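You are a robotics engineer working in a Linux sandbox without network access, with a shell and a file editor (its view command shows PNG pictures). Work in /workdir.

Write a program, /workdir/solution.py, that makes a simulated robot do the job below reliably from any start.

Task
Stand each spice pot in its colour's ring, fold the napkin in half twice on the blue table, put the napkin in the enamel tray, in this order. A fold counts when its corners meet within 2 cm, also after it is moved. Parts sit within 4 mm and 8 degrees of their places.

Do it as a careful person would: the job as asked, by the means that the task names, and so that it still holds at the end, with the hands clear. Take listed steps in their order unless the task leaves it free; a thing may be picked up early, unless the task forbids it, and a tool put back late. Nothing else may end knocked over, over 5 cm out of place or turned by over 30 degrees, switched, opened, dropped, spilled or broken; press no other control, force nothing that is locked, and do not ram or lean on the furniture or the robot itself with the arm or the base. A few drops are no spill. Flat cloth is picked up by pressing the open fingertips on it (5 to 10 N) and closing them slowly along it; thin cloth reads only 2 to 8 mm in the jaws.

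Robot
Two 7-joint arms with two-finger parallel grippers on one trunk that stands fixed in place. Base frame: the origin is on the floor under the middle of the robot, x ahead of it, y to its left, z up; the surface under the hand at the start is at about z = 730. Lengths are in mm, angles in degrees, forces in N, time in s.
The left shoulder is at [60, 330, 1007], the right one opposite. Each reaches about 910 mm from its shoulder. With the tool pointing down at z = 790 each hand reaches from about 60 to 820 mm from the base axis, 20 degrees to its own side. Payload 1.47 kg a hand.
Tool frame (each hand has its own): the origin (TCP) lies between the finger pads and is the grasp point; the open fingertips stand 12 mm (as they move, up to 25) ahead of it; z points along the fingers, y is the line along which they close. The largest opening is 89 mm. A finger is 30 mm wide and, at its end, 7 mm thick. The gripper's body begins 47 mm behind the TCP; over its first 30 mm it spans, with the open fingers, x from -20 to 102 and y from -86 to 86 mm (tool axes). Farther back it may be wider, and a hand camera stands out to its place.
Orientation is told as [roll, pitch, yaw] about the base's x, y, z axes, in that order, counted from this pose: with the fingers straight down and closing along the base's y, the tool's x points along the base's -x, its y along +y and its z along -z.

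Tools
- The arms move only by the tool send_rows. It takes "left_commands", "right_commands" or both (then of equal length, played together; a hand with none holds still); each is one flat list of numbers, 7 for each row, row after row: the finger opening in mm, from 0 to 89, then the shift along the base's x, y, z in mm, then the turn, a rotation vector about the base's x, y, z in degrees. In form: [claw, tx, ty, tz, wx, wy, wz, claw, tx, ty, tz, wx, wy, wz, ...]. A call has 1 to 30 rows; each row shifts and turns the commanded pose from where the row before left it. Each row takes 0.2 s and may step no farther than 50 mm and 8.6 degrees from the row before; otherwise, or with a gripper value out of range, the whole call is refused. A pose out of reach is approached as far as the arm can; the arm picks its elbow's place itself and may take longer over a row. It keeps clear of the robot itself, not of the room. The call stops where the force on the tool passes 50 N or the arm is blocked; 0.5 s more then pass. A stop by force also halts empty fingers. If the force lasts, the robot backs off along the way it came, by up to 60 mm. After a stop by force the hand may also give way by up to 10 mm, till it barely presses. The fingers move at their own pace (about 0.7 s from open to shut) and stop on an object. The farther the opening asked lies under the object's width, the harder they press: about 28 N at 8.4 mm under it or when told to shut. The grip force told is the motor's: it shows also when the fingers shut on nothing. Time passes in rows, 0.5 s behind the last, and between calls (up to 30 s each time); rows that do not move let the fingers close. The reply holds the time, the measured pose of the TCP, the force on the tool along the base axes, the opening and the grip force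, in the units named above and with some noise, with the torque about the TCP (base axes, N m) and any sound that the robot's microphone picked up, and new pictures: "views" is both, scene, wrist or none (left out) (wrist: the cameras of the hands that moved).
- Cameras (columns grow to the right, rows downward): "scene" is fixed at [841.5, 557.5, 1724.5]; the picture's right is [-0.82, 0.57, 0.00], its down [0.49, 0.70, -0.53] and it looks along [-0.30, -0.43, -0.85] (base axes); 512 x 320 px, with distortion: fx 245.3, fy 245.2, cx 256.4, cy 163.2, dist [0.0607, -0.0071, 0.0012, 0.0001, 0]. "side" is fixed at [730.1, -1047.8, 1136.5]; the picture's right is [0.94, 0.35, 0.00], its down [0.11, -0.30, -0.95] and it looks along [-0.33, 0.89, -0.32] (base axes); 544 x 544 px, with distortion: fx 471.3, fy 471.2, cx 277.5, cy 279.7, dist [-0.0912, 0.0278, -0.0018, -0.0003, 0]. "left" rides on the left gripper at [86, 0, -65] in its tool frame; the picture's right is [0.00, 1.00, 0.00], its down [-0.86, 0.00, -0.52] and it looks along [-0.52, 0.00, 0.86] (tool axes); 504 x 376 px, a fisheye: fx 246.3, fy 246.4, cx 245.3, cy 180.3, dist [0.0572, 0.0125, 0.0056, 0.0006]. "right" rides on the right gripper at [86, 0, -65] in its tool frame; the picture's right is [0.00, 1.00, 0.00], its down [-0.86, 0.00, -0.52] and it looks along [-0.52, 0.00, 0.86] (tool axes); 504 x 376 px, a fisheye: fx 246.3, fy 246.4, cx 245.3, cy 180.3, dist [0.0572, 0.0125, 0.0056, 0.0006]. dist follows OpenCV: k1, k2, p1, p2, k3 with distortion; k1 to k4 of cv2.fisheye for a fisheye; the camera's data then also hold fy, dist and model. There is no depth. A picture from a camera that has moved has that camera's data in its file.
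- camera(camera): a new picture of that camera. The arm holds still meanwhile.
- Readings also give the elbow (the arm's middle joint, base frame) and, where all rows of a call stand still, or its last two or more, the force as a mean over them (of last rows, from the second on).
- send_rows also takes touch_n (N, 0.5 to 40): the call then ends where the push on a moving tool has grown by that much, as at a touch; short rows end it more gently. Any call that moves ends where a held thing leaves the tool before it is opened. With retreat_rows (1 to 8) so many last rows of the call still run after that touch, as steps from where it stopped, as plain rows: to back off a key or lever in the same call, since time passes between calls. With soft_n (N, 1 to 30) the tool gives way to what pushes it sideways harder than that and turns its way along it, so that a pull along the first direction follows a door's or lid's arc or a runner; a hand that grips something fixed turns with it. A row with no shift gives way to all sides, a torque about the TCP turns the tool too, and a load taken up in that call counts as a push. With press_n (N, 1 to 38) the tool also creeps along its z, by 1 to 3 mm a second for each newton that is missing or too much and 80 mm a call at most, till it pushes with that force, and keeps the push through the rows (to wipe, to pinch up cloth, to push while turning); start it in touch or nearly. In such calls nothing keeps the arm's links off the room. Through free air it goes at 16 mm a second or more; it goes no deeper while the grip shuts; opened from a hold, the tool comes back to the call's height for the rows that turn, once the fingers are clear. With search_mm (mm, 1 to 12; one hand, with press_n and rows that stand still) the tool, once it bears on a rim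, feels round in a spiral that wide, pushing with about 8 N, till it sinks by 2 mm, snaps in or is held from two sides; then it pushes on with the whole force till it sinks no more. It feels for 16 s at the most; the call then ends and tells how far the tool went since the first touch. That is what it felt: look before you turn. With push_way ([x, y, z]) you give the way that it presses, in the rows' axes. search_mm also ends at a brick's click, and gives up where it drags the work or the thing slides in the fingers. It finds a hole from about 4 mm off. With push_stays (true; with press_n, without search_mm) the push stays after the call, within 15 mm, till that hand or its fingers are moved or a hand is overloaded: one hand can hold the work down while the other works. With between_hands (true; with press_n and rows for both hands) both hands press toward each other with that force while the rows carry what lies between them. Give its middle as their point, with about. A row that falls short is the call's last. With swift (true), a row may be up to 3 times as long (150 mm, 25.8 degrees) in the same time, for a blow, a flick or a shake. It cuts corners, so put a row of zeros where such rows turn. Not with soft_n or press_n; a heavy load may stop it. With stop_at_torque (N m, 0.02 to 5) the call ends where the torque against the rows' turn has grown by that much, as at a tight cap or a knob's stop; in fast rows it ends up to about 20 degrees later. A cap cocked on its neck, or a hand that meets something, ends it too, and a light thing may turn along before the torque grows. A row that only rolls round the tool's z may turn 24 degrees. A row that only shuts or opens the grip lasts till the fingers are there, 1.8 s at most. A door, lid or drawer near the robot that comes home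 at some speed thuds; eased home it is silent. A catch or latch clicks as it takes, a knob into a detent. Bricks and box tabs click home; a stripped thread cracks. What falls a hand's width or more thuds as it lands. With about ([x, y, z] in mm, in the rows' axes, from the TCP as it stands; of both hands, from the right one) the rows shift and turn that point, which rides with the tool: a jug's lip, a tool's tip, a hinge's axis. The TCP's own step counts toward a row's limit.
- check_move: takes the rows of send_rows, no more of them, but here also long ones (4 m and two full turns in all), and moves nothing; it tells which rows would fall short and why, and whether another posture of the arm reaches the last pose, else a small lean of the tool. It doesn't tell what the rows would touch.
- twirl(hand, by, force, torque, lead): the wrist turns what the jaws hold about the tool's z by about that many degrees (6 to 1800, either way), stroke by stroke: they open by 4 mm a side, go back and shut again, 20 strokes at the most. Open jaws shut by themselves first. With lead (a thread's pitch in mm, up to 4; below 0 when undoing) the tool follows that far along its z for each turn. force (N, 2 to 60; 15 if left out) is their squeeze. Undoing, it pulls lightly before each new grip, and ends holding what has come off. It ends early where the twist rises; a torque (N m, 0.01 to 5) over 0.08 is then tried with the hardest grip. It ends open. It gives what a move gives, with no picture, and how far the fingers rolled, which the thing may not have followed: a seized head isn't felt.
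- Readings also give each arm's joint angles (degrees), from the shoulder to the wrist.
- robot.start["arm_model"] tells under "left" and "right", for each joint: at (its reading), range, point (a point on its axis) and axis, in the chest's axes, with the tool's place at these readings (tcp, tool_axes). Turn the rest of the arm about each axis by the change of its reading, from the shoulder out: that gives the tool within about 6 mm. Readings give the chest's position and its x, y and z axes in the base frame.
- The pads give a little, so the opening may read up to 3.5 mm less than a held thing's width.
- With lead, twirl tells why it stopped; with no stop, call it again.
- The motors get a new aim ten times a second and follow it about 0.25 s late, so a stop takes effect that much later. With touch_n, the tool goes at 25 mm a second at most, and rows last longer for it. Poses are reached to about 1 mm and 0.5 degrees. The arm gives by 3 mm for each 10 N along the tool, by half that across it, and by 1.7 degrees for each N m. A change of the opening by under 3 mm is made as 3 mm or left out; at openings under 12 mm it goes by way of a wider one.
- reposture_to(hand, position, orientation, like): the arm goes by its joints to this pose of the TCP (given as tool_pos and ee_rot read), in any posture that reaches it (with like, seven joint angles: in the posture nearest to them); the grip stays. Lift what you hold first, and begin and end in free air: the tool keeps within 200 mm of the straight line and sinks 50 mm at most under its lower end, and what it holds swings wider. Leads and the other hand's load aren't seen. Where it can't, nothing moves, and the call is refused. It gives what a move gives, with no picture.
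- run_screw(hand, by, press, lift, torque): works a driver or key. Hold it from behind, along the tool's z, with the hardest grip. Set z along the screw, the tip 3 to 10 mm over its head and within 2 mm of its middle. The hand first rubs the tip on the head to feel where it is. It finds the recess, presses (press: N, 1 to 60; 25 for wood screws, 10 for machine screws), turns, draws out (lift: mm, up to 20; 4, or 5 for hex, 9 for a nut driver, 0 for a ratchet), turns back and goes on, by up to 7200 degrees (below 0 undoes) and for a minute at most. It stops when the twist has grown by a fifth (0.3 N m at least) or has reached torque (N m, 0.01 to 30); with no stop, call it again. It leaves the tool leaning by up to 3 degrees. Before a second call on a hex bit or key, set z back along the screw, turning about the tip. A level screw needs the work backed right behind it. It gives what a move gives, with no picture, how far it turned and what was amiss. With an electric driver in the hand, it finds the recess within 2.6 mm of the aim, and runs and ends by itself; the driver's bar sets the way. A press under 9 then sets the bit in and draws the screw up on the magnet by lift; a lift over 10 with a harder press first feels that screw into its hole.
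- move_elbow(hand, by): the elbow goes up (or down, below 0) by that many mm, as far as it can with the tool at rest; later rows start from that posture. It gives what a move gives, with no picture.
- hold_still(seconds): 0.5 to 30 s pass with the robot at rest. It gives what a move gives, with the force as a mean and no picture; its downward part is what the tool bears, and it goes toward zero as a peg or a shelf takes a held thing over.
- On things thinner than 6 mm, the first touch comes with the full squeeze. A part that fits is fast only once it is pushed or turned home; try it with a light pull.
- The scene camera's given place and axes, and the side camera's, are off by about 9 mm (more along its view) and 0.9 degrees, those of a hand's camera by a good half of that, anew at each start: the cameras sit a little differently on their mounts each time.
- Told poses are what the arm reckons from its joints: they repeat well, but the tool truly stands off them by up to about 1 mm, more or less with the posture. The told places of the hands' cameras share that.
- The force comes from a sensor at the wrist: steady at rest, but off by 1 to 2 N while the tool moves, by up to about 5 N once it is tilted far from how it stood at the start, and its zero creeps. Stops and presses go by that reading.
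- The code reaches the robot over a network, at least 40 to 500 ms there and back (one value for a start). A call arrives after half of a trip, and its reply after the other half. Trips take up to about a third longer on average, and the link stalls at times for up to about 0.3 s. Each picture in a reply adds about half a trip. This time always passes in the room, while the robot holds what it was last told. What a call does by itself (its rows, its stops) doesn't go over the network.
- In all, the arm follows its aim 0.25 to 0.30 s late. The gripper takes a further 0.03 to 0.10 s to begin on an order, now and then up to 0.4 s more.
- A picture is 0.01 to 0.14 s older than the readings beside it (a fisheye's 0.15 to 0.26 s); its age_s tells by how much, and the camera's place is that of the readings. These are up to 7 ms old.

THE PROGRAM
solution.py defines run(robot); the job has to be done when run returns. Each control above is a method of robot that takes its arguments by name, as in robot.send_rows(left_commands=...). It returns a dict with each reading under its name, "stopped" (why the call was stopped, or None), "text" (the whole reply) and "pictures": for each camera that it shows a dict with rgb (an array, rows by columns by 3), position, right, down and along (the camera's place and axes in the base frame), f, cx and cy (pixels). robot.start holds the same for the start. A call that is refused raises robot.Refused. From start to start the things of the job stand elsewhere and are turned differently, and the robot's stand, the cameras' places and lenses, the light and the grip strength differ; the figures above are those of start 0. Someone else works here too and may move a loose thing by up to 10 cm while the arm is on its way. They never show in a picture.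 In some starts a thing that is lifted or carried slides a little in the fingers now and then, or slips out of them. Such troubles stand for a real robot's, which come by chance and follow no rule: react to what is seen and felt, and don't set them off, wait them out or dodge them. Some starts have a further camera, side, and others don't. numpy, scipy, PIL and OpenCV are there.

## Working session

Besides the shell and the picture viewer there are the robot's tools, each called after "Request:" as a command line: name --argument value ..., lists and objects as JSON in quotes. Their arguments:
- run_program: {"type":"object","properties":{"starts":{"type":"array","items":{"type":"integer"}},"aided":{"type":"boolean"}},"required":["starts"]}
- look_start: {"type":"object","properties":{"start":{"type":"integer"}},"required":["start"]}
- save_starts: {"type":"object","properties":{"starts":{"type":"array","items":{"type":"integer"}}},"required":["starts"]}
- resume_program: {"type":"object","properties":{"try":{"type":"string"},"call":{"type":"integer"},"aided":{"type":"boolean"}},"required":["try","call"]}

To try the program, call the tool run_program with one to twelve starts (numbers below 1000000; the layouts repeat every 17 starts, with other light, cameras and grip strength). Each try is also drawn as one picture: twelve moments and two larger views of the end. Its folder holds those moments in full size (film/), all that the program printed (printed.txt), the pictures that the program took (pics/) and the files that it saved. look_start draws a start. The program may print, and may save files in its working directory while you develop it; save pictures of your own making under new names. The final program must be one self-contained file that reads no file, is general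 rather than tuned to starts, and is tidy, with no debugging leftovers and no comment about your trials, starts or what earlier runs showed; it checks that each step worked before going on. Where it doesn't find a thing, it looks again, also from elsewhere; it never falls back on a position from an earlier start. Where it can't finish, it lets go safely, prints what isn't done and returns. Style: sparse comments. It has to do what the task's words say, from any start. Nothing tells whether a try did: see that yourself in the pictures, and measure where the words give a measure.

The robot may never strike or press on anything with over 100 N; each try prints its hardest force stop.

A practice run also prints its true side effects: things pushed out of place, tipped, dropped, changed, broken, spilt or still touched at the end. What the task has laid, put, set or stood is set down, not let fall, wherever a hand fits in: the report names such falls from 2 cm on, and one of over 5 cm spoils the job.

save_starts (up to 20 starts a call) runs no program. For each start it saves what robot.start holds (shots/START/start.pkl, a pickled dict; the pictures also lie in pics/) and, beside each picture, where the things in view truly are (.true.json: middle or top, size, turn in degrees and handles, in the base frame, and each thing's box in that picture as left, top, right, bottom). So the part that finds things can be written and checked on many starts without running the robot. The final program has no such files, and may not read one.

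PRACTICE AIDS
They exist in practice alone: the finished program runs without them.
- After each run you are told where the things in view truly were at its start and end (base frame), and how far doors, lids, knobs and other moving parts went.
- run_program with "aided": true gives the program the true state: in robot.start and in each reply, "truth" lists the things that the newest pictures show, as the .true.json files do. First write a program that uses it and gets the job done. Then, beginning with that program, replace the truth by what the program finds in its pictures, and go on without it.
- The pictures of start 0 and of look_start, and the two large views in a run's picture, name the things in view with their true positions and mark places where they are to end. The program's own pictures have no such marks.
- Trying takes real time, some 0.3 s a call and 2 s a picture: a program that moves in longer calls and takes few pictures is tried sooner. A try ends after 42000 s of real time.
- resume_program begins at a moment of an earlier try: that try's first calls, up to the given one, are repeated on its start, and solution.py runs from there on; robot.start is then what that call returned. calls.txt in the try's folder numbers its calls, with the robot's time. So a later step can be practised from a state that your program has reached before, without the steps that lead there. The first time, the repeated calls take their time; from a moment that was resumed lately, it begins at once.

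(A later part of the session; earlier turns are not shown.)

```bash
cd /workdir; cat > dump.py <<'E'
import json,pickle,glob,sys
for s in range(17):
    d=pickle.load(open(f'shots/{s}/start.pkl','rb'))
    th={}
    for f in glob.glob(f'shots/{s}/pics/*.true.json'):
        for t in json.load(open(f))['things']: th[t['name']]=t
    print('=====',s,'L',d['left_tool_pos'],d['left_ee_rot'],'R',d['right_tool_pos'],d['right_ee_rot'],'chest',d['chest position'],list(d['pictures']))
    print('   scene',d['pictures']['scene']['position'],d['pictures']['scene']['along'],d['pictures']['scene']['f'],d['pictures']['scene']['rgb'].shape, 'hand',d['pictures']['left']['f'],d['pictures']['left']['rgb'].shape,d['pictures']['left']['model'])
    for n,t in th.items():
        print('  ',n,{k:v for k,v in t.items() if k not in('name','box','tilt')})
E
python3 dump.py
```

```text
===== 0 L [442.0, 135.0, 999.4] [0.0, 0.1, -0.1] R [410.3, -214.0, 1064.8] [0.0, 0.0, 0.0] chest [-0.1, 0.1, 1007.0] ['scene', 'right', 'left', 'side']
   scene [ 841.5  557.5 1724.5] [-0.3023 -0.4301 -0.8507] 245.3 (320, 512, 3) hand 246.3 (376, 504, 3) fisheye
   spice stand {'centre': [447.0, -171.0, 743.0], 'size': [154.0, 154.0, 26.0], 'yaw': -123.0, 'foot_top_z': [730.0, 756.0]}
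   salt pot {'centre': [770.0, -473.0, 758.0], 'size': [30.0, 30.0, 56.0], 'yaw': 158.0, 'foot_top_z': [730.0, 786.0]}
   pepper pot {'centre': [609.0, -325.0, 758.0], 'size': [30.0, 30.0, 56.0], 'yaw': -73.0, 'foot_top_z': [730.0, 786.0]}
   chilli pot {'centre': [518.0, -535.0, 758.0], 'size': [30.0, 30.0, 56.0], 'yaw': -17.0, 'foot_top_z': [730.0, 786.0]}
   turmeric pot {'centre': [613.0, -380.0, 758.0], 'size': [30.0, 30.0, 56.0], 'yaw': -84.0, 'foot_top_z': [730.0, 786.0]}
   coriander pot {'centre': [519.0, -387.0, 758.0], 'size': [30.0, 30.0, 56.0], 'yaw': -47.0, 'foot_top_z': [730.0, 786.0]}
   cumin pot {'centre': [634.0, -497.0, 758.0], 'size': [30.0, 30.0, 56.0], 'yaw': -143.0, 'foot_top_z': [730.0, 786.0]}
   ginger pot {'centre': [623.0, -446.0, 758.0], 'size': [30.0, 30.0, 56.0], 'yaw': 89.0, 'foot_top_z': [730.0, 786.0]}
   cloves pot {'centre': [365.0, -483.0, 758.0], 'size': [30.0, 30.0, 56.0], 'yaw': 134.0, 'foot_top_z': [730.0, 786.0]}
   napkin {'centre': [670.0, 318.0, 749.0], 'corners': [[717.0, 450.0, 735.0], [543.0, 362.0, 744.0], [618.0, 172.0, 735.0], [789.0, 268.0, 735.0]], 'top_z': 786.0, 'own_corners': [[560.0, 372.0, 735.0], [618.0, 172.0, 735.0], [775.0, 237.0, 735.0], [717.0, 450.0, 735.0]], 'lies_open': 0.39}
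   blue table {'top': [640.0, -5.0, 730.0], 'size': [1280.0, 860.0], 'yaw': -90.0}
   linen tray {'top': [673.0, 318.0, 734.0], 'size': [230.0, 230.0], 'yaw': -67.0}
   yellow t-shirt {'centre': [730.0, 3.0, 763.0], 'corners': [[789.0, 97.0, 734.0], [631.0, 68.0, 741.0], [694.0, -109.0, 742.0], [809.0, -14.0, 800.0]], 'top_z': 834.0, 'own_corners': [[677.0, -76.0, 732.0], [657.0, 99.0, 735.0], [725.0, 70.0, 731.0], [733.0, -19.0, 731.0]], 'lies_open': 0.18, 'neck': [747.0, 67.0, 732.0]}
   enamel tray {'centre': [673.0, 318.0, 742.0], 'size': [236.0, 236.0, 24.0], 'yaw': -67.0, 'foot_top_z': [730.0, 754.0]}
===== 1 L [382.9, 82.8, 1070.2] [0.0, 0.0, 0.0] R [551.9, -340.0, 996.0] [0.0, -0.1, -0.2] chest [0.0, 0.2, 1006.9] ['scene', 'right', 'left', 'side']
   scene [ 907.3  560.2 1562.3] [-0.4279 -0.4952 -0.7561] 285.1 (320, 512, 3) hand 246.3 (376, 504, 3) fisheye
   spice stand {'centre': [430.0, -190.0, 743.0], 'size': [154.0, 154.0, 26.0], 'yaw': -162.0, 'foot_top_z': [730.0, 756.0]}
   salt pot {'centre': [369.0, -513.0, 758.0], 'size': [30.0, 30.0, 56.0], 'yaw': 169.0, 'foot_top_z': [730.0, 786.0]}
   pepper pot {'centre': [512.0, -602.0, 758.0], 'size': [30.0, 30.0, 56.0], 'yaw': 67.0, 'foot_top_z': [730.0, 786.0]}
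   chilli pot {'centre': [677.0, -535.0, 758.0], 'size': [30.0, 30.0, 56.0], 'yaw': 113.0, 'foot_top_z': [730.0, 786.0]}
   turmeric pot {'centre': [590.0, -491.0, 758.0], 'size': [30.0, 30.0, 56.0], 'yaw': 59.0, 'foot_top_z': [730.0, 786.0]}
   coriander pot {'centre': [648.0, -642.0, 758.0], 'size': [30.0, 30.0, 56.0], 'yaw': 180.0, 'foot_top_z': [730.0, 786.0]}
   cumin pot {'centre': [545.0, -371.0, 758.0], 'size': [30.0, 30.0, 56.0], 'yaw': -108.0, 'foot_top_z': [730.0, 786.0]}
   ginger pot {'centre': [601.0, -375.0, 758.0], 'size': [30.0, 30.0, 56.0], 'yaw': 157.0, 'foot_top_z': [730.0, 786.0]}
   cloves pot {'centre': [387.0, -441.0, 758.0], 'size': [30.0, 30.0, 56.0], 'yaw': -31.0, 'foot_top_z': [730.0, 786.0]}
   napkin {'centre': [481.0, 248.0, 749.0], 'corners': [[532.0, 378.0, 735.0], [356.0, 296.0, 744.0], [423.0, 103.0, 735.0], [598.0, 193.0, 735.0]], 'top_z': 786.0, 'own_corners': [[373.0, 306.0, 735.0], [423.0, 103.0, 735.0], [582.0, 163.0, 735.0], [532.0, 378.0, 735.0]], 'lies_open': 0.39}
   blue table {'top': [640.0, -55.0, 730.0], 'size': [1280.0, 860.0], 'yaw': -90.0}
   linen tray {'top': [484.0, 248.0, 734.0], 'size': [230.0, 230.0], 'yaw': -69.0}
   folded teal t-shirt {'centre': [789.0, -369.0, 740.0], 'size': [189.0, 229.0, 21.0], 'yaw': -91.0, 'foot_top_z': [728.0, 752.0]}
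   enamel tray {'centre': [484.0, 248.0, 742.0], 'size': [236.0, 236.0, 24.0], 'yaw': -69.0, 'foot_top_z': [730.0, 754.0]}
   yellow t-shirt {'centre': [730.0, -47.0, 763.0], 'corners': [[789.0, 47.0, 734.0], [631.0, 18.0, 741.0], [694.0, -159.0, 742.0], [809.0, -64.0, 800.0]], 'top_z': 834.0, 'own_corners': [[677.0, -126.0, 732.0], [657.0, 49.0, 735.0], [725.0, 20.0, 731.0], [733.0, -69.0, 731.0]], 'lies_open': 0.18, 'neck': [747.0, 17.0, 732.0]}
===== 2 L [462.4, -14.8, 1049.5] [0.0, 0.0, 0.0] R [445.3, -471.0, 1019.8] [0.0, -0.1, 0.0] chest [-0.0, 0.1, 1007.0] ['scene', 'right', 'left', 'side']
   scene [-605.  -553.9 1718.9] [ 0.7666  0.2483 -0.5922] 427.6 (320, 512, 3) hand 246.3 (376, 504, 3) fisheye
   spice stand {'centre': [514.0, -298.0, 743.0], 'size': [154.0, 154.0, 26.0], 'yaw': 176.0, 'foot_top_z': [730.0, 756.0]}
   salt pot {'centre': [367.0, -503.0, 758.0], 'size': [30.0, 30.0, 56.0], 'yaw': -76.0, 'foot_top_z': [730.0, 786.0]}
   pepper pot {'centre': [532.0, -655.0, 758.0], 'size': [30.0, 30.0, 56.0], 'yaw': 164.0, 'foot_top_z': [730.0, 786.0]}
   chilli pot {'centre': [541.0, -731.0, 758.0], 'size': [30.0, 30.0, 56.0], 'yaw': -15.0, 'foot_top_z': [730.0, 786.0]}
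   turmeric pot {'centre': [614.0, -700.0, 758.0], 'size': [30.0, 30.0, 56.0], 'yaw': -127.0, 'foot_top_z': [730.0, 786.0]}
   coriander pot {'centre': [454.0, -649.0, 758.0], 'size': [30.0, 30.0, 56.0], 'yaw': 37.0, 'foot_top_z': [730.0, 786.0]}
   cumin pot {'centre': [535.0, -518.0, 758.0], 'size': [30.0, 30.0, 56.0], 'yaw': -99.0, 'foot_top_z': [730.0, 786.0]}
   ginger pot {'centre': [603.0, -558.0, 758.0], 'size': [30.0, 30.0, 56.0], 'yaw': 146.0, 'foot_top_z': [730.0, 786.0]}
   cloves pot {'centre': [541.0, -454.0, 758.0], 'size': [30.0, 30.0, 56.0], 'yaw': 142.0, 'foot_top_z': [730.0, 786.0]}
   napkin {'centre': [522.0, 131.0, 749.0], 'corners': [[442.0, 238.0, 744.0], [395.0, 40.0, 735.0], [591.0, 21.0, 735.0], [635.0, 212.0, 735.0]], 'top_z': 786.0, 'own_corners': [[462.0, 237.0, 735.0], [395.0, 40.0, 735.0], [561.0, 4.0, 735.0], [635.0, 212.0, 735.0]], 'lies_open': 0.39}
   blue table {'top': [640.0, -155.0, 730.0], 'size': [1280.0, 860.0], 'yaw': -90.0}
   linen tray {'top': [524.0, 129.0, 734.0], 'size': [230.0, 230.0], 'yaw': -102.0}
   enamel tray {'centre': [524.0, 129.0, 742.0], 'size': [236.0, 236.0, 24.0], 'yaw': -102.0, 'foot_top_z': [730.0, 754.0]}
   yellow t-shirt {'centre': [730.0, -147.0, 763.0], 'corners': [[789.0, -53.0, 734.0], [631.0, -82.0, 741.0], [694.0, -259.0, 742.0], [809.0, -164.0, 800.0]], 'top_z': 834.0, 'own_corners': [[677.0, -226.0, 732.0], [657.0, -51.0, 735.0], [725.0, -80.0, 731.0], [733.0, -169.0, 731.0]], 'lies_open': 0.18, 'neck': [747.0, -83.0, 732.0]}
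   folded teal t-shirt {'centre': [789.0, -469.0, 740.0], 'size': [189.0, 229.0, 21.0], 'yaw': -91.0, 'foot_top_z': [728.0, 752.0]}
===== 3 L [432.2, 165.4, 1054.9] [0.0, 0.0, 0.0] R [592.0, -306.0, 978.2] [0.1, 0.1, 0.1] chest [0.1, 0.1, 1006.8] ['scene', 'right', 'left', 'side']
   scene [  803.6 -1501.3  1921. ] [-0.219   0.7627 -0.6085] 427.6 (320, 512, 3) hand 246.3 (376, 504, 3) fisheye
   spice stand {'centre': [390.0, -183.0, 743.0], 'size': [154.0, 154.0, 26.0], 'yaw': 6.0, 'foot_top_z': [730.0, 756.0]}
   salt pot {'centre': [488.0, -391.0, 758.0], 'size': [30.0, 30.0, 56.0], 'yaw': -141.0, 'foot_top_z': [730.0, 786.0]}
   pepper pot {'centre': [768.0, -523.0, 758.0], 'size': [30.0, 30.0, 56.0], 'yaw': 43.0, 'foot_top_z': [730.0, 786.0]}
   chilli pot {'centre': [565.0, -371.0, 758.0], 'size': [30.0, 30.0, 56.0], 'yaw': 77.0, 'foot_top_z': [730.0, 786.0]}
   turmeric pot {'centre': [519.0, -450.0, 758.0], 'size': [30.0, 30.0, 56.0], 'yaw': -23.0, 'foot_top_z': [730.0, 786.0]}
   coriander pot {'centre': [756.0, -445.0, 758.0], 'size': [30.0, 30.0, 56.0], 'yaw': 155.0, 'foot_top_z': [730.0, 786.0]}
   cumin pot {'centre': [599.0, -298.0, 758.0], 'size': [30.0, 30.0, 56.0], 'yaw': 87.0, 'foot_top_z': [730.0, 786.0]}
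   ginger pot {'centre': [693.0, -508.0, 758.0], 'size': [30.0, 30.0, 56.0], 'yaw': -118.0, 'foot_top_z': [730.0, 786.0]}
   cloves pot {'centre': [334.0, -470.0, 758.0], 'size': [30.0, 30.0, 56.0], 'yaw': 138.0, 'foot_top_z': [730.0, 786.0]}
   napkin {'centre': [630.0, 366.0, 749.0], 'corners': [[644.0, 505.0, 735.0], [496.0, 378.0, 744.0], [613.0, 211.0, 735.0], [757.0, 345.0, 735.0]], 'top_z': 786.0, 'own_corners': [[510.0, 392.0, 735.0], [613.0, 211.0, 735.0], [750.0, 311.0, 735.0], [644.0, 505.0, 735.0]], 'lies_open': 0.4}
   blue table {'top': [640.0, 45.0, 730.0], 'size': [1280.0, 860.0], 'yaw': -90.0}
   linen tray {'top': [632.0, 366.0, 734.0], 'size': [230.0, 230.0], 'yaw': -53.0}
   folded teal t-shirt {'centre': [789.0, -269.0, 740.0], 'size': [189.0, 229.0, 21.0], 'yaw': -91.0, 'foot_top_z': [728.0, 752.0]}
   enamel tray {'centre': [632.0, 366.0, 742.0], 'size': [236.0, 236.0, 24.0], 'yaw': -53.0, 'foot_top_z': [730.0, 754.0]}
   yellow t-shirt {'centre': [730.0, 53.0, 763.0], 'corners': [[789.0, 147.0, 734.0], [631.0, 118.0, 741.0], [694.0, -59.0, 742.0], [809.0, 36.0, 800.0]], 'top_z': 834.0, 'own_corners': [[677.0, -26.0, 732.0], [657.0, 149.0, 735.0], [725.0, 120.0, 731.0], [733.0, 31.0, 731.0]], 'lies_open': 0.18, 'neck': [747.0, 117.0, 732.0]}
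===== 4 L [460.6, 46.7, 997.1] [0.0, 0.0, 0.0] R [475.3, -283.2, 998.9] [0.0, -0.1, 0.1] chest [0.1, -0.1, 1007.1] ['scene', 'right', 'left', 'side']
   scene [ 732.9 -885.8 1599.4] [-0.3221  0.5662 -0.7587] 249.3 (320, 512, 3) hand 246.3 (376, 504, 3) fisheye
   spice stand {'centre': [520.0, -180.0, 743.0], 'size': [154.0, 154.0, 26.0], 'yaw': -102.0, 'foot_top_z': [730.0, 756.0]}
   salt pot {'centre': [390.0, -400.0, 758.0], 'size': [30.0, 30.0, 56.0], 'yaw': -60.0, 'foot_top_z': [730.0, 786.0]}
   pepper pot {'centre': [666.0, -608.0, 758.0], 'size': [30.0, 30.0, 56.0], 'yaw': 136.0, 'foot_top_z': [730.0, 786.0]}
   chilli pot {'centre': [706.0, -662.0, 758.0], 'size': [30.0, 30.0, 56.0], 'yaw': -178.0, 'foot_top_z': [730.0, 786.0]}
   turmeric pot {'centre': [277.0, -411.0, 758.0], 'size': [30.0, 30.0, 56.0], 'yaw': 178.0, 'foot_top_z': [730.0, 786.0]}
   coriander pot {'centre': [477.0, -438.0, 758.0], 'size': [30.0, 30.0, 56.0], 'yaw': -130.0, 'foot_top_z': [730.0, 786.0]}
   cumin pot {'centre': [597.0, -519.0, 758.0], 'size': [30.0, 30.0, 56.0], 'yaw': 158.0, 'foot_top_z': [730.0, 786.0]}
   ginger pot {'centre': [571.0, -632.0, 758.0], 'size': [30.0, 30.0, 56.0], 'yaw': -41.0, 'foot_top_z': [730.0, 786.0]}
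   cloves pot {'centre': [288.0, -592.0, 758.0], 'size': [30.0, 30.0, 56.0], 'yaw': 51.0, 'foot_top_z': [730.0, 786.0]}
   napkin {'centre': [491.0, 373.0, 749.0], 'corners': [[578.0, 482.0, 735.0], [385.0, 455.0, 744.0], [394.0, 251.0, 735.0], [587.0, 286.0, 735.0]], 'top_z': 786.0, 'own_corners': [[404.0, 459.0, 735.0], [394.0, 251.0, 735.0], [563.0, 262.0, 735.0], [578.0, 482.0, 735.0]], 'lies_open': 0.39}
   blue table {'top': [640.0, -55.0, 730.0], 'size': [1280.0, 860.0], 'yaw': -90.0}
   linen tray {'top': [493.0, 372.0, 734.0], 'size': [230.0, 230.0], 'yaw': -86.0}
   yellow t-shirt {'centre': [730.0, -47.0, 763.0], 'corners': [[789.0, 47.0, 734.0], [631.0, 18.0, 741.0], [694.0, -159.0, 742.0], [809.0, -64.0, 800.0]], 'top_z': 834.0, 'own_corners': [[677.0, -126.0, 732.0], [657.0, 49.0, 735.0], [725.0, 20.0, 731.0], [733.0, -69.0, 731.0]], 'lies_open': 0.18, 'neck': [747.0, 17.0, 732.0]}
   folded teal t-shirt {'centre': [789.0, -369.0, 740.0], 'size': [189.0, 229.0, 21.0], 'yaw': -91.0, 'foot_top_z': [728.0, 752.0]}
   enamel tray {'centre': [493.0, 372.0, 742.0], 'size': [236.0, 236.0, 24.0], 'yaw': -86.0, 'foot_top_z': [730.0, 754.0]}
===== 5 L [381.1, 91.6, 1066.8] [-0.1, -0.1, 0.1] R [496.7, -255.2, 1012.5] [0.1, 0.0, 0.1] chest [0.1, -0.1, 1006.9] ['scene', 'right', 'left', 'side']
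   scene [ 957.6  528.  1781.1] [-0.3437 -0.3412 -0.8749] 255.0 (320, 512, 3) hand 246.3 (376, 504, 3) fisheye
   spice stand {'centre': [548.0, -306.0, 743.0], 'size': [154.0, 154.0, 26.0], 'yaw': -89.0, 'foot_top_z': [730.0, 756.0]}
   salt pot {'centre': [447.0, -472.0, 758.0], 'size': [30.0, 30.0, 56.0], 'yaw': 93.0, 'foot_top_z': [730.0, 786.0]}
   pepper pot {'centre': [526.0, -462.0, 758.0], 'size': [30.0, 30.0, 56.0], 'yaw': -37.0, 'foot_top_z': [730.0, 786.0]}
   chilli pot {'centre': [431.0, -278.0, 758.0], 'size': [30.0, 30.0, 56.0], 'yaw': -115.0, 'foot_top_z': [730.0, 786.0]}
   turmeric pot {'centre': [618.0, -467.0, 758.0], 'size': [30.0, 30.0, 56.0], 'yaw': 65.0, 'foot_top_z': [730.0, 786.0]}
   coriander pot {'centre': [743.0, -465.0, 758.0], 'size': [30.0, 30.0, 56.0], 'yaw': -32.0, 'foot_top_z': [730.0, 786.0]}
   cumin pot {'centre': [463.0, -546.0, 758.0], 'size': [30.0, 30.0, 56.0], 'yaw': -77.0, 'foot_top_z': [730.0, 786.0]}
   ginger pot {'centre': [567.0, -519.0, 758.0], 'size': [30.0, 30.0, 56.0], 'yaw': -179.0, 'foot_top_z': [730.0, 786.0]}
   cloves pot {'centre': [350.0, -302.0, 758.0], 'size': [30.0, 30.0, 56.0], 'yaw': 116.0, 'foot_top_z': [730.0, 786.0]}
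   napkin {'centre': [679.0, 411.0, 749.0], 'corners': [[718.0, 545.0, 735.0], [549.0, 447.0, 744.0], [634.0, 261.0, 735.0], [800.0, 366.0, 735.0]], 'top_z': 786.0, 'own_corners': [[565.0, 458.0, 735.0], [634.0, 261.0, 735.0], [787.0, 335.0, 735.0], [718.0, 545.0, 735.0]], 'lies_open': 0.39}
   blue table {'top': [640.0, 45.0, 730.0], 'size': [1280.0, 860.0], 'yaw': -90.0}
   linen tray {'top': [681.0, 411.0, 734.0], 'size': [230.0, 230.0], 'yaw': -64.0}
   folded teal t-shirt {'centre': [789.0, -269.0, 740.0], 'size': [189.0, 229.0, 21.0], 'yaw': -91.0, 'foot_top_z': [728.0, 752.0]}
===== 6 L [382.1, 85.7, 1072.8] [0.0, 0.0, 0.0] R [379.9, -264.4, 1078.7] [-0.1, 0.0, -0.1] chest [0.1, 0.0, 1007.1] ['scene', 'right', 'left', 'side']
   scene [ 644.8  576.5 1731.8] [-0.1867 -0.4985 -0.8466] 234.6 (320, 512, 3) hand 246.3 (376, 504, 3) fisheye
   spice stand {'centre': [494.0, -321.0, 743.0], 'size': [154.0, 154.0, 26.0], 'yaw': 5.0, 'foot_top_z': [730.0, 756.0]}
   salt pot {'centre': [272.0, -456.0, 758.0], 'size': [30.0, 30.0, 56.0], 'yaw': -80.0, 'foot_top_z': [730.0, 786.0]}
   pepper pot {'centre': [495.0, -532.0, 758.0], 'size': [30.0, 30.0, 56.0], 'yaw': 64.0, 'foot_top_z': [730.0, 786.0]}
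   chilli pot {'centre': [408.0, -513.0, 758.0], 'size': [30.0, 30.0, 56.0], 'yaw': 58.0, 'foot_top_z': [730.0, 786.0]}
   turmeric pot {'centre': [505.0, -459.0, 758.0], 'size': [30.0, 30.0, 56.0], 'yaw': 19.0, 'foot_top_z': [730.0, 786.0]}
   coriander pot {'centre': [735.0, -555.0, 758.0], 'size': [30.0, 30.0, 56.0], 'yaw': 35.0, 'foot_top_z': [730.0, 786.0]}
   cumin pot {'centre': [642.0, -549.0, 758.0], 'size': [30.0, 30.0, 56.0], 'yaw': -63.0, 'foot_top_z': [730.0, 786.0]}
   ginger pot {'centre': [464.0, -597.0, 758.0], 'size': [30.0, 30.0, 56.0], 'yaw': 33.0, 'foot_top_z': [730.0, 786.0]}
< truncated lines 110-174 >
...: [450.0, 314.0, 749.0], 'corners': [[384.0, 431.0, 744.0], [314.0, 239.0, 735.0], [505.0, 197.0, 735.0], [573.0, 381.0, 735.0]], 'top_z': 786.0, 'own_corners': [[403.0, 427.0, 735.0], [314.0, 239.0, 735.0], [474.0, 184.0, 735.0], [573.0, 381.0, 735.0]], 'lies_open': 0.39}
   blue table {'top': [640.0, 45.0, 730.0], 'size': [1280.0, 860.0], 'yaw': -90.0}
   linen tray {'top': [452.0, 312.0, 734.0], 'size': [230.0, 230.0], 'yaw': -109.0}
   enamel tray {'centre': [452.0, 312.0, 742.0], 'size': [236.0, 236.0, 24.0], 'yaw': -109.0, 'foot_top_z': [730.0, 754.0]}
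   yellow t-shirt {'centre': [730.0, 53.0, 763.0], 'corners': [[789.0, 147.0, 734.0], [631.0, 118.0, 741.0], [694.0, -59.0, 742.0], [809.0, 36.0, 800.0]], 'top_z': 834.0, 'own_corners': [[677.0, -26.0, 732.0], [657.0, 149.0, 735.0], [725.0, 120.0, 731.0], [733.0, 31.0, 731.0]], 'lies_open': 0.18, 'neck': [747.0, 117.0, 732.0]}
===== 11 L [390.8, 26.9, 1065.7] [0.0, 0.0, 0.0] R [279.6, -664.9, 1048.0] [0.0, 0.0, 0.0] chest [-0.1, 0.0, 1007.1] ['scene', 'right', 'left', 'side']
   scene [  569.3 -1188.2  1814.8] [-0.0155  0.7089 -0.7051] 384.8 (320, 512, 3) hand 246.3 (376, 504, 3) fisheye
   spice stand {'centre': [595.0, -375.0, 743.0], 'size': [154.0, 154.0, 26.0], 'yaw': -90.0, 'foot_top_z': [730.0, 756.0]}
   salt pot {'centre': [752.0, -620.0, 758.0], 'size': [30.0, 30.0, 56.0], 'yaw': -123.0, 'foot_top_z': [730.0, 786.0]}
   pepper pot {'centre': [365.0, -244.0, 758.0], 'size': [30.0, 30.0, 56.0], 'yaw': -104.0, 'foot_top_z': [730.0, 786.0]}
   chilli pot {'centre': [606.0, -520.0, 758.0], 'size': [30.0, 30.0, 56.0], 'yaw': 17.0, 'foot_top_z': [730.0, 786.0]}
   turmeric pot {'centre': [734.0, -553.0, 758.0], 'size': [30.0, 30.0, 56.0], 'yaw': 53.0, 'foot_top_z': [730.0, 786.0]}
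   coriander pot {'centre': [649.0, -611.0, 758.0], 'size': [30.0, 30.0, 56.0], 'yaw': 162.0, 'foot_top_z': [730.0, 786.0]}
   cumin pot {'centre': [360.0, -448.0, 758.0], 'size': [30.0, 30.0, 56.0], 'yaw': 61.0, 'foot_top_z': [730.0, 786.0]}
   ginger pot {'centre': [509.0, -485.0, 758.0], 'size': [30.0, 30.0, 56.0], 'yaw': 86.0, 'foot_top_z': [730.0, 786.0]}
   cloves pot {'centre': [585.0, -646.0, 758.0], 'size': [30.0, 30.0, 56.0], 'yaw': 98.0, 'foot_top_z': [730.0, 786.0]}
   napkin {'centre': [527.0, 268.0, 749.0], 'corners': [[451.0, 378.0, 744.0], [397.0, 182.0, 735.0], [591.0, 155.0, 735.0], [643.0, 345.0, 735.0]], 'top_z': 786.0, 'own_corners': [[471.0, 377.0, 735.0], [397.0, 182.0, 735.0], [561.0, 140.0, 735.0], [643.0, 345.0, 735.0]], 'lies_open': 0.39}
   blue table {'top': [690.0, -55.0, 730.0], 'size': [1280.0, 860.0], 'yaw': -90.0}
   linen tray {'top': [529.0, 266.0, 734.0], 'size': [230.0, 230.0], 'yaw': -104.0}
   inner sleeve {'centre': [520.0, -765.0, 767.0], 'size': [51.0, 51.0, 74.0], 'yaw': 0.0, 'foot_top_z': [730.0, 804.0]}
   flame spreader {'centre': [505.0, -860.0, 743.0], 'size': [58.0, 58.0, 26.0], 'yaw': 0.0, 'foot_top_z': [730.0, 756.0]}
   enamel tray {'centre': [529.0, 266.0, 742.0], 'size': [236.0, 236.0, 24.0], 'yaw': -104.0, 'foot_top_z': [730.0, 754.0]}
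===== 12 L [437.0, 152.2, 1025.3] [0.0, 0.0, 0.0] R [325.8, -629.8, 998.8] [0.0, 0.0, 0.0] chest [-0.0, 0.0, 1007.0] ['scene', 'right', 'left', 'side']
   scene [  864.1 -1159.6  1787.6] [-0.2745  0.7103 -0.6482] 427.6 (320, 512, 3) hand 246.3 (376, 504, 3) fisheye
   spice stand {'centre': [512.0, -254.0, 743.0], 'size': [154.0, 154.0, 26.0], 'yaw': 102.0, 'foot_top_z': [730.0, 756.0]}
   salt pot {'centre': [549.0, -406.0, 758.0], 'size': [30.0, 30.0, 56.0], 'yaw': 82.0, 'foot_top_z': [730.0, 786.0]}
   pepper pot {'centre': [543.0, -460.0, 758.0], 'size': [30.0, 30.0, 56.0], 'yaw': 177.0, 'foot_top_z': [730.0, 786.0]}
   chilli pot {'centre': [603.0, -410.0, 758.0], 'size': [30.0, 30.0, 56.0], 'yaw': 174.0, 'foot_top_z': [730.0, 786.0]}
   turmeric pot {'centre': [553.0, -550.0, 758.0], 'size': [30.0, 30.0, 56.0], 'yaw': 121.0, 'foot_top_z': [730.0, 786.0]}
   coriander pot {'centre': [692.0, -162.0, 758.0], 'size': [30.0, 30.0, 56.0], 'yaw': -168.0, 'foot_top_z': [730.0, 786.0]}
   cumin pot {'centre': [686.0, -345.0, 758.0], 'size': [30.0, 30.0, 56.0], 'yaw': 179.0, 'foot_top_z': [730.0, 786.0]}
   ginger pot {'centre': [694.0, -509.0, 758.0], 'size': [30.0, 30.0, 56.0], 'yaw': 121.0, 'foot_top_z': [730.0, 786.0]}
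   cloves pot {'centre': [712.0, -441.0, 758.0], 'size': [30.0, 30.0, 56.0], 'yaw': 38.0, 'foot_top_z': [730.0, 786.0]}
   napkin {'centre': [657.0, 420.0, 749.0], 'corners': [[606.0, 544.0, 744.0], [513.0, 362.0, 735.0], [698.0, 297.0, 735.0], [787.0, 473.0, 735.0]], 'top_z': 786.0, 'own_corners': [[624.0, 538.0, 735.0], [513.0, 362.0, 735.0], [665.0, 288.0, 735.0], [787.0, 473.0, 735.0]], 'lies_open': 0.39}
   blue table {'top': [740.0, 45.0, 730.0], 'size': [1280.0, 860.0], 'yaw': -90.0}
   linen tray {'top': [659.0, 418.0, 734.0], 'size': [230.0, 230.0], 'yaw': -116.0}
   inner sleeve {'centre': [570.0, -665.0, 767.0], 'size': [51.0, 51.0, 74.0], 'yaw': 0.0, 'foot_top_z': [730.0, 804.0]}
   flame spreader {'centre': [555.0, -760.0, 743.0], 'size': [58.0, 58.0, 26.0], 'yaw': 0.0, 'foot_top_z': [730.0, 756.0]}
   filler cap {'centre': [580.0, -840.0, 740.0], 'size': [33.0, 32.0, 20.0], 'yaw': 0.0, 'foot_top_z': [730.0, 750.0]}
   outer sleeve {'centre': [680.0, -695.0, 764.0], 'size': [89.0, 89.0, 68.0], 'yaw': 0.0, 'foot_top_z': [730.0, 798.0]}
===== 13 L [450.7, 105.3, 975.7] [0.0, 0.0, 0.1] R [322.1, -632.7, 1016.9] [0.0, 0.0, -0.1] chest [0.1, -0.0, 1007.1] ['scene', 'right', 'left', 'side']
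   scene [ 697.5  552.4 1732.8] [-0.1791 -0.4585 -0.8705] 249.2 (320, 512, 3) hand 246.3 (376, 504, 3) fisheye
   spice stand {'centre': [417.0, -263.0, 743.0], 'size': [154.0, 154.0, 26.0], 'yaw': -81.0, 'foot_top_z': [730.0, 756.0]}
   salt pot {'centre': [539.0, -377.0, 758.0], 'size': [30.0, 30.0, 56.0], 'yaw': 176.0, 'foot_top_z': [730.0, 786.0]}
   pepper pot {'centre': [856.0, -465.0, 758.0], 'size': [30.0, 30.0, 56.0], 'yaw': 2.0, 'foot_top_z': [730.0, 786.0]}
   chilli pot {'centre': [788.0, -598.0, 758.0], 'size': [30.0, 30.0, 56.0], 'yaw': 139.0, 'foot_top_z': [730.0, 786.0]}
   turmeric pot {'centre': [568.0, -492.0, 758.0], 'size': [30.0, 30.0, 56.0], 'yaw': 66.0, 'foot_top_z': [730.0, 786.0]}
   coriander pot {'centre': [636.0, -505.0, 758.0], 'size': [30.0, 30.0, 56.0], 'yaw': 23.0, 'foot_top_z': [730.0, 786.0]}
   cumin pot {'centre': [630.0, -433.0, 758.0], 'size': [30.0, 30.0, 56.0], 'yaw': 44.0, 'foot_top_z': [730.0, 786.0]}
   ginger pot {'centre': [567.0, -432.0, 758.0], 'size': [30.0, 30.0, 56.0], 'yaw': -78.0, 'foot_top_z': [730.0, 786.0]}
   cloves pot {'centre': [570.0, -147.0, 758.0], 'size': [30.0, 30.0, 56.0], 'yaw': -159.0, 'foot_top_z': [730.0, 786.0]}
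   napkin {'centre': [519.0, 296.0, 749.0], 'corners': [[610.0, 402.0, 735.0], [417.0, 383.0, 744.0], [416.0, 179.0, 735.0], [611.0, 205.0, 735.0]], 'top_z': 786.0, 'own_corners': [[436.0, 386.0, 735.0], [416.0, 179.0, 735.0], [586.0, 182.0, 735.0], [610.0, 402.0, 735.0]], 'lies_open': 0.39}
   blue table {'top': [690.0, -5.0, 730.0], 'size': [1280.0, 860.0], 'yaw': -90.0}
   linen tray {'top': [521.0, 295.0, 734.0], 'size': [230.0, 230.0], 'yaw': -88.0}
   enamel tray {'centre': [521.0, 295.0, 742.0], 'size': [236.0, 236.0, 24.0], 'yaw': -88.0, 'foot_top_z': [730.0, 754.0]}
   inner sleeve {'centre': [520.0, -715.0, 767.0], 'size': [51.0, 51.0, 74.0], 'yaw': 0.0, 'foot_top_z': [730.0, 804.0]}
   flame spreader {'centre': [505.0, -810.0, 743.0], 'size': [58.0, 58.0, 26.0], 'yaw': 0.0, 'foot_top_z': [730.0, 756.0]}
   yellow t-shirt {'centre': [780.0, 3.0, 763.0], 'corners': [[839.0, 97.0, 734.0], [681.0, 68.0, 741.0], [744.0, -109.0, 742.0], [859.0, -14.0, 800.0]], 'top_z': 834.0, 'own_corners': [[727.0, -76.0, 732.0], [707.0, 99.0, 735.0], [775.0, 70.0, 731.0], [783.0, -19.0, 731.0]], 'lies_open': 0.18, 'neck': [797.0, 67.0, 732.0]}
===== 14 L [462.2, 27.2, 1036.6] [-0.2, -0.2, 0.0] R [447.3, -458.8, 1005.1] [0.1, -0.1, 0.1] chest [0.1, -0.1, 1007.0] ['scene', 'right', 'left', 'side']
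   scene [ 939.5  342.8 1710.2] [-0.3702 -0.3603 -0.8562] 267.1 (320, 512, 3) hand 246.3 (376, 504, 3) fisheye
   spice stand {'centre': [465.0, -260.0, 743.0], 'size': [154.0, 154.0, 26.0], 'yaw': 150.0, 'foot_top_z': [730.0, 756.0]}
   salt pot {'centre': [462.0, -659.0, 758.0], 'size': [30.0, 30.0, 56.0], 'yaw': -158.0, 'foot_top_z': [730.0, 786.0]}
   pepper pot {'centre': [386.0, -478.0, 758.0], 'size': [30.0, 30.0, 56.0], 'yaw': -132.0, 'foot_top_z': [730.0, 786.0]}
   chilli pot {'centre': [533.0, -596.0, 758.0], 'size': [30.0, 30.0, 56.0], 'yaw': -97.0, 'foot_top_z': [730.0, 786.0]}
   turmeric pot {'centre': [460.0, -597.0, 758.0], 'size': [30.0, 30.0, 56.0], 'yaw': 39.0, 'foot_top_z': [730.0, 786.0]}
   coriander pot {'centre': [786.0, -590.0, 758.0], 'size': [30.0, 30.0, 56.0], 'yaw': 30.0, 'foot_top_z': [730.0, 786.0]}
   cumin pot {'centre': [587.0, -623.0, 758.0], 'size': [30.0, 30.0, 56.0], 'yaw': 132.0, 'foot_top_z': [730.0, 786.0]}
   ginger pot {'centre': [628.0, -682.0, 758.0], 'size': [30.0, 30.0, 56.0], 'yaw': 129.0, 'foot_top_z': [730.0, 786.0]}
   cloves pot {'centre': [640.0, -557.0, 758.0], 'size': [30.0, 30.0, 56.0], 'yaw': 179.0, 'foot_top_z': [730.0, 786.0]}
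   napkin {'centre': [691.0, 187.0, 749.0], 'corners': [[604.0, 289.0, 744.0], [571.0, 88.0, 735.0], [767.0, 82.0, 735.0], [799.0, 276.0, 735.0]], 'top_z': 786.0, 'own_corners': [[624.0, 290.0, 735.0], [571.0, 88.0, 735.0], [738.0, 64.0, 735.0], [799.0, 276.0, 735.0]], 'lies_open': 0.39}
   blue table {'top': [690.0, -105.0, 730.0], 'size': [1280.0, 860.0], 'yaw': -90.0}
   linen tray {'top': [693.0, 186.0, 734.0], 'size': [230.0, 230.0], 'yaw': -98.0}
   enamel tray {'centre': [693.0, 186.0, 742.0], 'size': [236.0, 236.0, 24.0], 'yaw': -98.0, 'foot_top_z': [730.0, 754.0]}
   inner sleeve {'centre': [520.0, -815.0, 767.0], 'size': [51.0, 51.0, 74.0], 'yaw': 0.0, 'foot_top_z': [730.0, 804.0]}
   yellow t-shirt {'centre': [780.0, -97.0, 763.0], 'corners': [[839.0, -3.0, 734.0], [681.0, -32.0, 741.0], [744.0, -209.0, 742.0], [859.0, -114.0, 800.0]], 'top_z': 834.0, 'own_corners': [[727.0, -176.0, 732.0], [707.0, -1.0, 735.0], [775.0, -30.0, 731.0], [783.0, -119.0, 731.0]], 'lies_open': 0.18, 'neck': [797.0, -33.0, 732.0]}
===== 15 L [458.3, 62.1, 994.5] [0.1, 0.1, -0.1] R [392.4, -245.5, 1078.7] [0.0, -0.1, 0.0] chest [-0.0, -0.1, 1007.1] ['scene', 'right', 'left', 'side']
   scene [ 730.3  509.3 1733.9] [-0.1898 -0.459  -0.8679] 245.3 (320, 512, 3) hand 246.3 (376, 504, 3) fisheye
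   spice stand {'centre': [650.0, -391.0, 743.0], 'size': [154.0, 154.0, 26.0], 'yaw': -77.0, 'foot_top_z': [730.0, 756.0]}
   salt pot {'centre': [413.0, -524.0, 758.0], 'size': [30.0, 30.0, 56.0], 'yaw': 95.0, 'foot_top_z': [730.0, 786.0]}
   pepper pot {'centre': [519.0, -329.0, 758.0], 'size': [30.0, 30.0, 56.0], 'yaw': -123.0, 'foot_top_z': [730.0, 786.0]}
   chilli pot {'centre': [714.0, -636.0, 758.0], 'size': [30.0, 30.0, 56.0], 'yaw': 126.0, 'foot_top_z': [730.0, 786.0]}
   turmeric pot {'centre': [543.0, -541.0, 758.0], 'size': [30.0, 30.0, 56.0], 'yaw': 133.0, 'foot_top_z': [730.0, 786.0]}
   coriander pot {'centre': [630.0, -660.0, 758.0], 'size': [30.0, 30.0, 56.0], 'yaw': -19.0, 'foot_top_z': [730.0, 786.0]}
   cumin pot {'centre': [616.0, -544.0, 758.0], 'size': [30.0, 30.0, 56.0], 'yaw': 2.0, 'foot_top_z': [730.0, 786.0]}
   ginger pot {'centre': [800.0, -594.0, 758.0], 'size': [30.0, 30.0, 56.0], 'yaw': -154.0, 'foot_top_z': [730.0, 786.0]}
   cloves pot {'centre': [716.0, -559.0, 758.0], 'size': [30.0, 30.0, 56.0], 'yaw': 58.0, 'foot_top_z': [730.0, 786.0]}
   napkin {'centre': [636.0, 306.0, 749.0], 'corners': [[549.0, 408.0, 744.0], [516.0, 207.0, 735.0], [712.0, 201.0, 735.0], [744.0, 395.0, 735.0]], 'top_z': 786.0, 'own_corners': [[569.0, 408.0, 735.0], [516.0, 207.0, 735.0], [684.0, 183.0, 735.0], [744.0, 395.0, 735.0]], 'lies_open': 0.39}
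   blue table {'top': [740.0, -55.0, 730.0], 'size': [1280.0, 860.0], 'yaw': -90.0}
   linen tray {'top': [638.0, 304.0, 734.0], 'size': [230.0, 230.0], 'yaw': -98.0}
   enamel tray {'centre': [638.0, 304.0, 742.0], 'size': [236.0, 236.0, 24.0], 'yaw': -98.0, 'foot_top_z': [730.0, 754.0]}
   yellow t-shirt {'centre': [830.0, -47.0, 763.0], 'corners': [[889.0, 47.0, 734.0], [731.0, 18.0, 741.0], [794.0, -159.0, 742.0], [909.0, -64.0, 800.0]], 'top_z': 834.0, 'own_corners': [[777.0, -126.0, 732.0], [757.0, 49.0, 735.0], [825.0, 20.0, 731.0], [833.0, -69.0, 731.0]], 'lies_open': 0.18, 'neck': [847.0, 17.0, 732.0]}
===== 16 L [459.2, 62.3, 1000.7] [-0.2, 0.0, 0.2] R [418.3, -367.8, 1027.8] [0.0, 0.0, 0.1] chest [-0.1, 0.2, 1006.9] ['scene', 'right', 'left', 'side']
   scene [ 916.3 -618.4 1671. ] [-0.3541  0.4118 -0.8397] 269.5 (320, 512, 3) hand 246.3 (376, 504, 3) fisheye
   spice stand {'centre': [515.0, -252.0, 743.0], 'size': [154.0, 154.0, 26.0], 'yaw': -7.0, 'foot_top_z': [730.0, 756.0]}
   salt pot {'centre': [471.0, -522.0, 758.0], 'size': [30.0, 30.0, 56.0], 'yaw': 3.0, 'foot_top_z': [730.0, 786.0]}
   pepper pot {'centre': [625.0, -544.0, 758.0], 'size': [30.0, 30.0, 56.0], 'yaw': 117.0, 'foot_top_z': [730.0, 786.0]}
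   chilli pot {'centre': [393.0, -359.0, 758.0], 'size': [30.0, 30.0, 56.0], 'yaw': -164.0, 'foot_top_z': [730.0, 786.0]}
   turmeric pot {'centre': [545.0, -506.0, 758.0], 'size': [30.0, 30.0, 56.0], 'yaw': -131.0, 'foot_top_z': [730.0, 786.0]}
   coriander pot {'centre': [652.0, -609.0, 758.0], 'size': [30.0, 30.0, 56.0], 'yaw': 18.0, 'foot_top_z': [730.0, 786.0]}
   cumin pot {'centre': [405.0, -569.0, 758.0], 'size': [30.0, 30.0, 56.0], 'yaw': -68.0, 'foot_top_z': [730.0, 786.0]}
   ginger pot {'centre': [550.0, -565.0, 758.0], 'size': [30.0, 30.0, 56.0], 'yaw': 7.0, 'foot_top_z': [730.0, 786.0]}
   cloves pot {'centre': [822.0, -533.0, 758.0], 'size': [30.0, 30.0, 56.0], 'yaw': 72.0, 'foot_top_z': [730.0, 786.0]}
   napkin {'centre': [525.0, 279.0, 749.0], 'corners': [[615.0, 386.0, 735.0], [421.0, 365.0, 744.0], [423.0, 161.0, 735.0], [617.0, 189.0, 735.0]], 'top_z': 786.0, 'own_corners': [[441.0, 368.0, 735.0], [423.0, 161.0, 735.0], [593.0, 166.0, 735.0], [615.0, 386.0, 735.0]], 'lies_open': 0.39}
   blue table {'top': [640.0, -55.0, 730.0], 'size': [1280.0, 860.0], 'yaw': -90.0}
   linen tray {'top': [527.0, 278.0, 734.0], 'size': [230.0, 230.0], 'yaw': -88.0}
   enamel tray {'centre': [527.0, 278.0, 742.0], 'size': [236.0, 236.0, 24.0], 'yaw': -88.0, 'foot_top_z': [730.0, 754.0]}
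   yellow t-shirt {'centre': [730.0, -47.0, 763.0], 'corners': [[789.0, 47.0, 734.0], [631.0, 18.0, 741.0], [694.0, -159.0, 742.0], [809.0, -64.0, 800.0]], 'top_z': 834.0, 'own_corners': [[677.0, -126.0, 732.0], [657.0, 49.0, 735.0], [725.0, 20.0, 731.0], [733.0, -69.0, 731.0]], 'lies_open': 0.18, 'neck': [747.0, 17.0, 732.0]}
   folded teal t-shirt {'centre': [778.0, -362.0, 761.0], 'size': [189.0, 229.0, 21.0], 'yaw': -89.0, 'foot_top_z': [751.0, 772.0]}
```

```bash
cd /workdir; cat > truth.py <<'E'
import json,pickle,glob
def load(s):
    d=pickle.load(open(f'shots/{s}/start.pkl','rb'))
    th={}
    for f in glob.glob(f'shots/{s}/pics/*.true.json'):
        for t in json.load(open(f))['things']: th[t['name']]=t
    return d,th
E
cat > dump2.py <<'E'
from truth import load
import numpy as np, cv2
from PIL import Image
for s in range(17):
    d,th=load(s)
    tb=th['blue table']['top']
    tr=th.get('linen tray'); 
    print(s,'table',tb[:2],'tray',tr['top'][:2],tr['yaw'],'stand',th['spice stand']['centre'][:2],th['spice stand']['yaw'],list(d['pictures']),[n for n in th if 'pot' not in n and n not in('napkin','blue table','linen tray','enamel tray','spice stand')], sum('pot' in n for n in th))
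rows=[]
for s in range(17):
    d,th=load(s)
    P=d['pictures']
    ims=[cv2.resize(P['scene']['rgb'],(602,376)),P['left']['rgb'],P['right']['rgb']]
    ims.append(cv2.resize(P['side']['rgb'],(376,376)) if 'side' in P else np.zeros((376,376,3),np.uint8))
    r=np.hstack(ims).copy(); cv2.putText(r,str(s),(5,25),0,1,(255,255,0),2)
    rows.append(r)
import os; os.makedirs('v',exist_ok=True)
for i in range(0,17,3):
    Image.fromarray(np.vstack(rows[i:i+3])).save(f'v/ov{i}.png')
E
python3 dump2.py
```

```text
0 table [640.0, -5.0] tray [673.0, 318.0] -67.0 stand [447.0, -171.0] -123.0 ['scene', 'right', 'left', 'side'] ['yellow t-shirt'] 8
1 table [640.0, -55.0] tray [484.0, 248.0] -69.0 stand [430.0, -190.0] -162.0 ['scene', 'right', 'left', 'side'] ['folded teal t-shirt', 'yellow t-shirt'] 8
2 table [640.0, -155.0] tray [524.0, 129.0] -102.0 stand [514.0, -298.0] 176.0 ['scene', 'right', 'left', 'side'] ['yellow t-shirt', 'folded teal t-shirt'] 8
3 table [640.0, 45.0] tray [632.0, 366.0] -53.0 stand [390.0, -183.0] 6.0 ['scene', 'right', 'left', 'side'] ['folded teal t-shirt', 'yellow t-shirt'] 8
4 table [640.0, -55.0] tray [493.0, 372.0] -86.0 stand [520.0, -180.0] -102.0 ['scene', 'right', 'left', 'side'] ['yellow t-shirt', 'folded teal t-shirt'] 8
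5 table [640.0, 45.0] tray [681.0, 411.0] -64.0 stand [548.0, -306.0] -89.0 ['scene', 'right', 'left', 'side'] ['folded teal t-shirt'] 8
6 table [640.0, -55.0] tray [566.0, 313.0] -121.0 stand [494.0, -321.0] 5.0 ['scene', 'right', 'left', 'side'] [] 8
7 table [690.0, 45.0] tray [682.0, 400.0] -87.0 stand [459.0, -118.0] -97.0 ['scene', 'right', 'left', 'side'] [] 8
8 table [640.0, -105.0] tray [590.0, 306.0] -89.0 stand [463.0, -309.0] 7.0 ['scene', 'right', 'left', 'side'] ['yellow t-shirt', 'inner sleeve'] 8
9 table [640.0, 45.0] tray [666.0, 388.0] -107.0 stand [365.0, -83.0] -75.0 ['scene', 'right', 'left', 'side'] ['yellow t-shirt', 'folded teal t-shirt'] 8
10 table [640.0, 45.0] tray [452.0, 312.0] -109.0 stand [487.0, -155.0] 67.0 ['scene', 'right', 'left', 'side'] ['yellow t-shirt'] 8
11 table [690.0, -55.0] tray [529.0, 266.0] -104.0 stand [595.0, -375.0] -90.0 ['scene', 'right', 'left', 'side'] ['inner sleeve', 'flame spreader'] 8
12 table [740.0, 45.0] tray [659.0, 418.0] -116.0 stand [512.0, -254.0] 102.0 ['scene', 'right', 'left', 'side'] ['inner sleeve', 'flame spreader', 'filler cap', 'outer sleeve'] 8
13 table [690.0, -5.0] tray [521.0, 295.0] -88.0 stand [417.0, -263.0] -81.0 ['scene', 'right', 'left', 'side'] ['inner sleeve', 'flame spreader', 'yellow t-shirt'] 8
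14 table [690.0, -105.0] tray [693.0, 186.0] -98.0 stand [465.0, -260.0] 150.0 ['scene', 'right', 'left', 'side'] ['inner sleeve', 'yellow t-shirt'] 8
15 table [740.0, -55.0] tray [638.0, 304.0] -98.0 stand [650.0, -391.0] -77.0 ['scene', 'right', 'left', 'side'] ['yellow t-shirt'] 8
16 table [640.0, -55.0] tray [527.0, 278.0] -88.0 stand [515.0, -252.0] -7.0 ['scene', 'right', 'left', 'side'] ['yellow t-shirt', 'folded teal t-shirt'] 8
```

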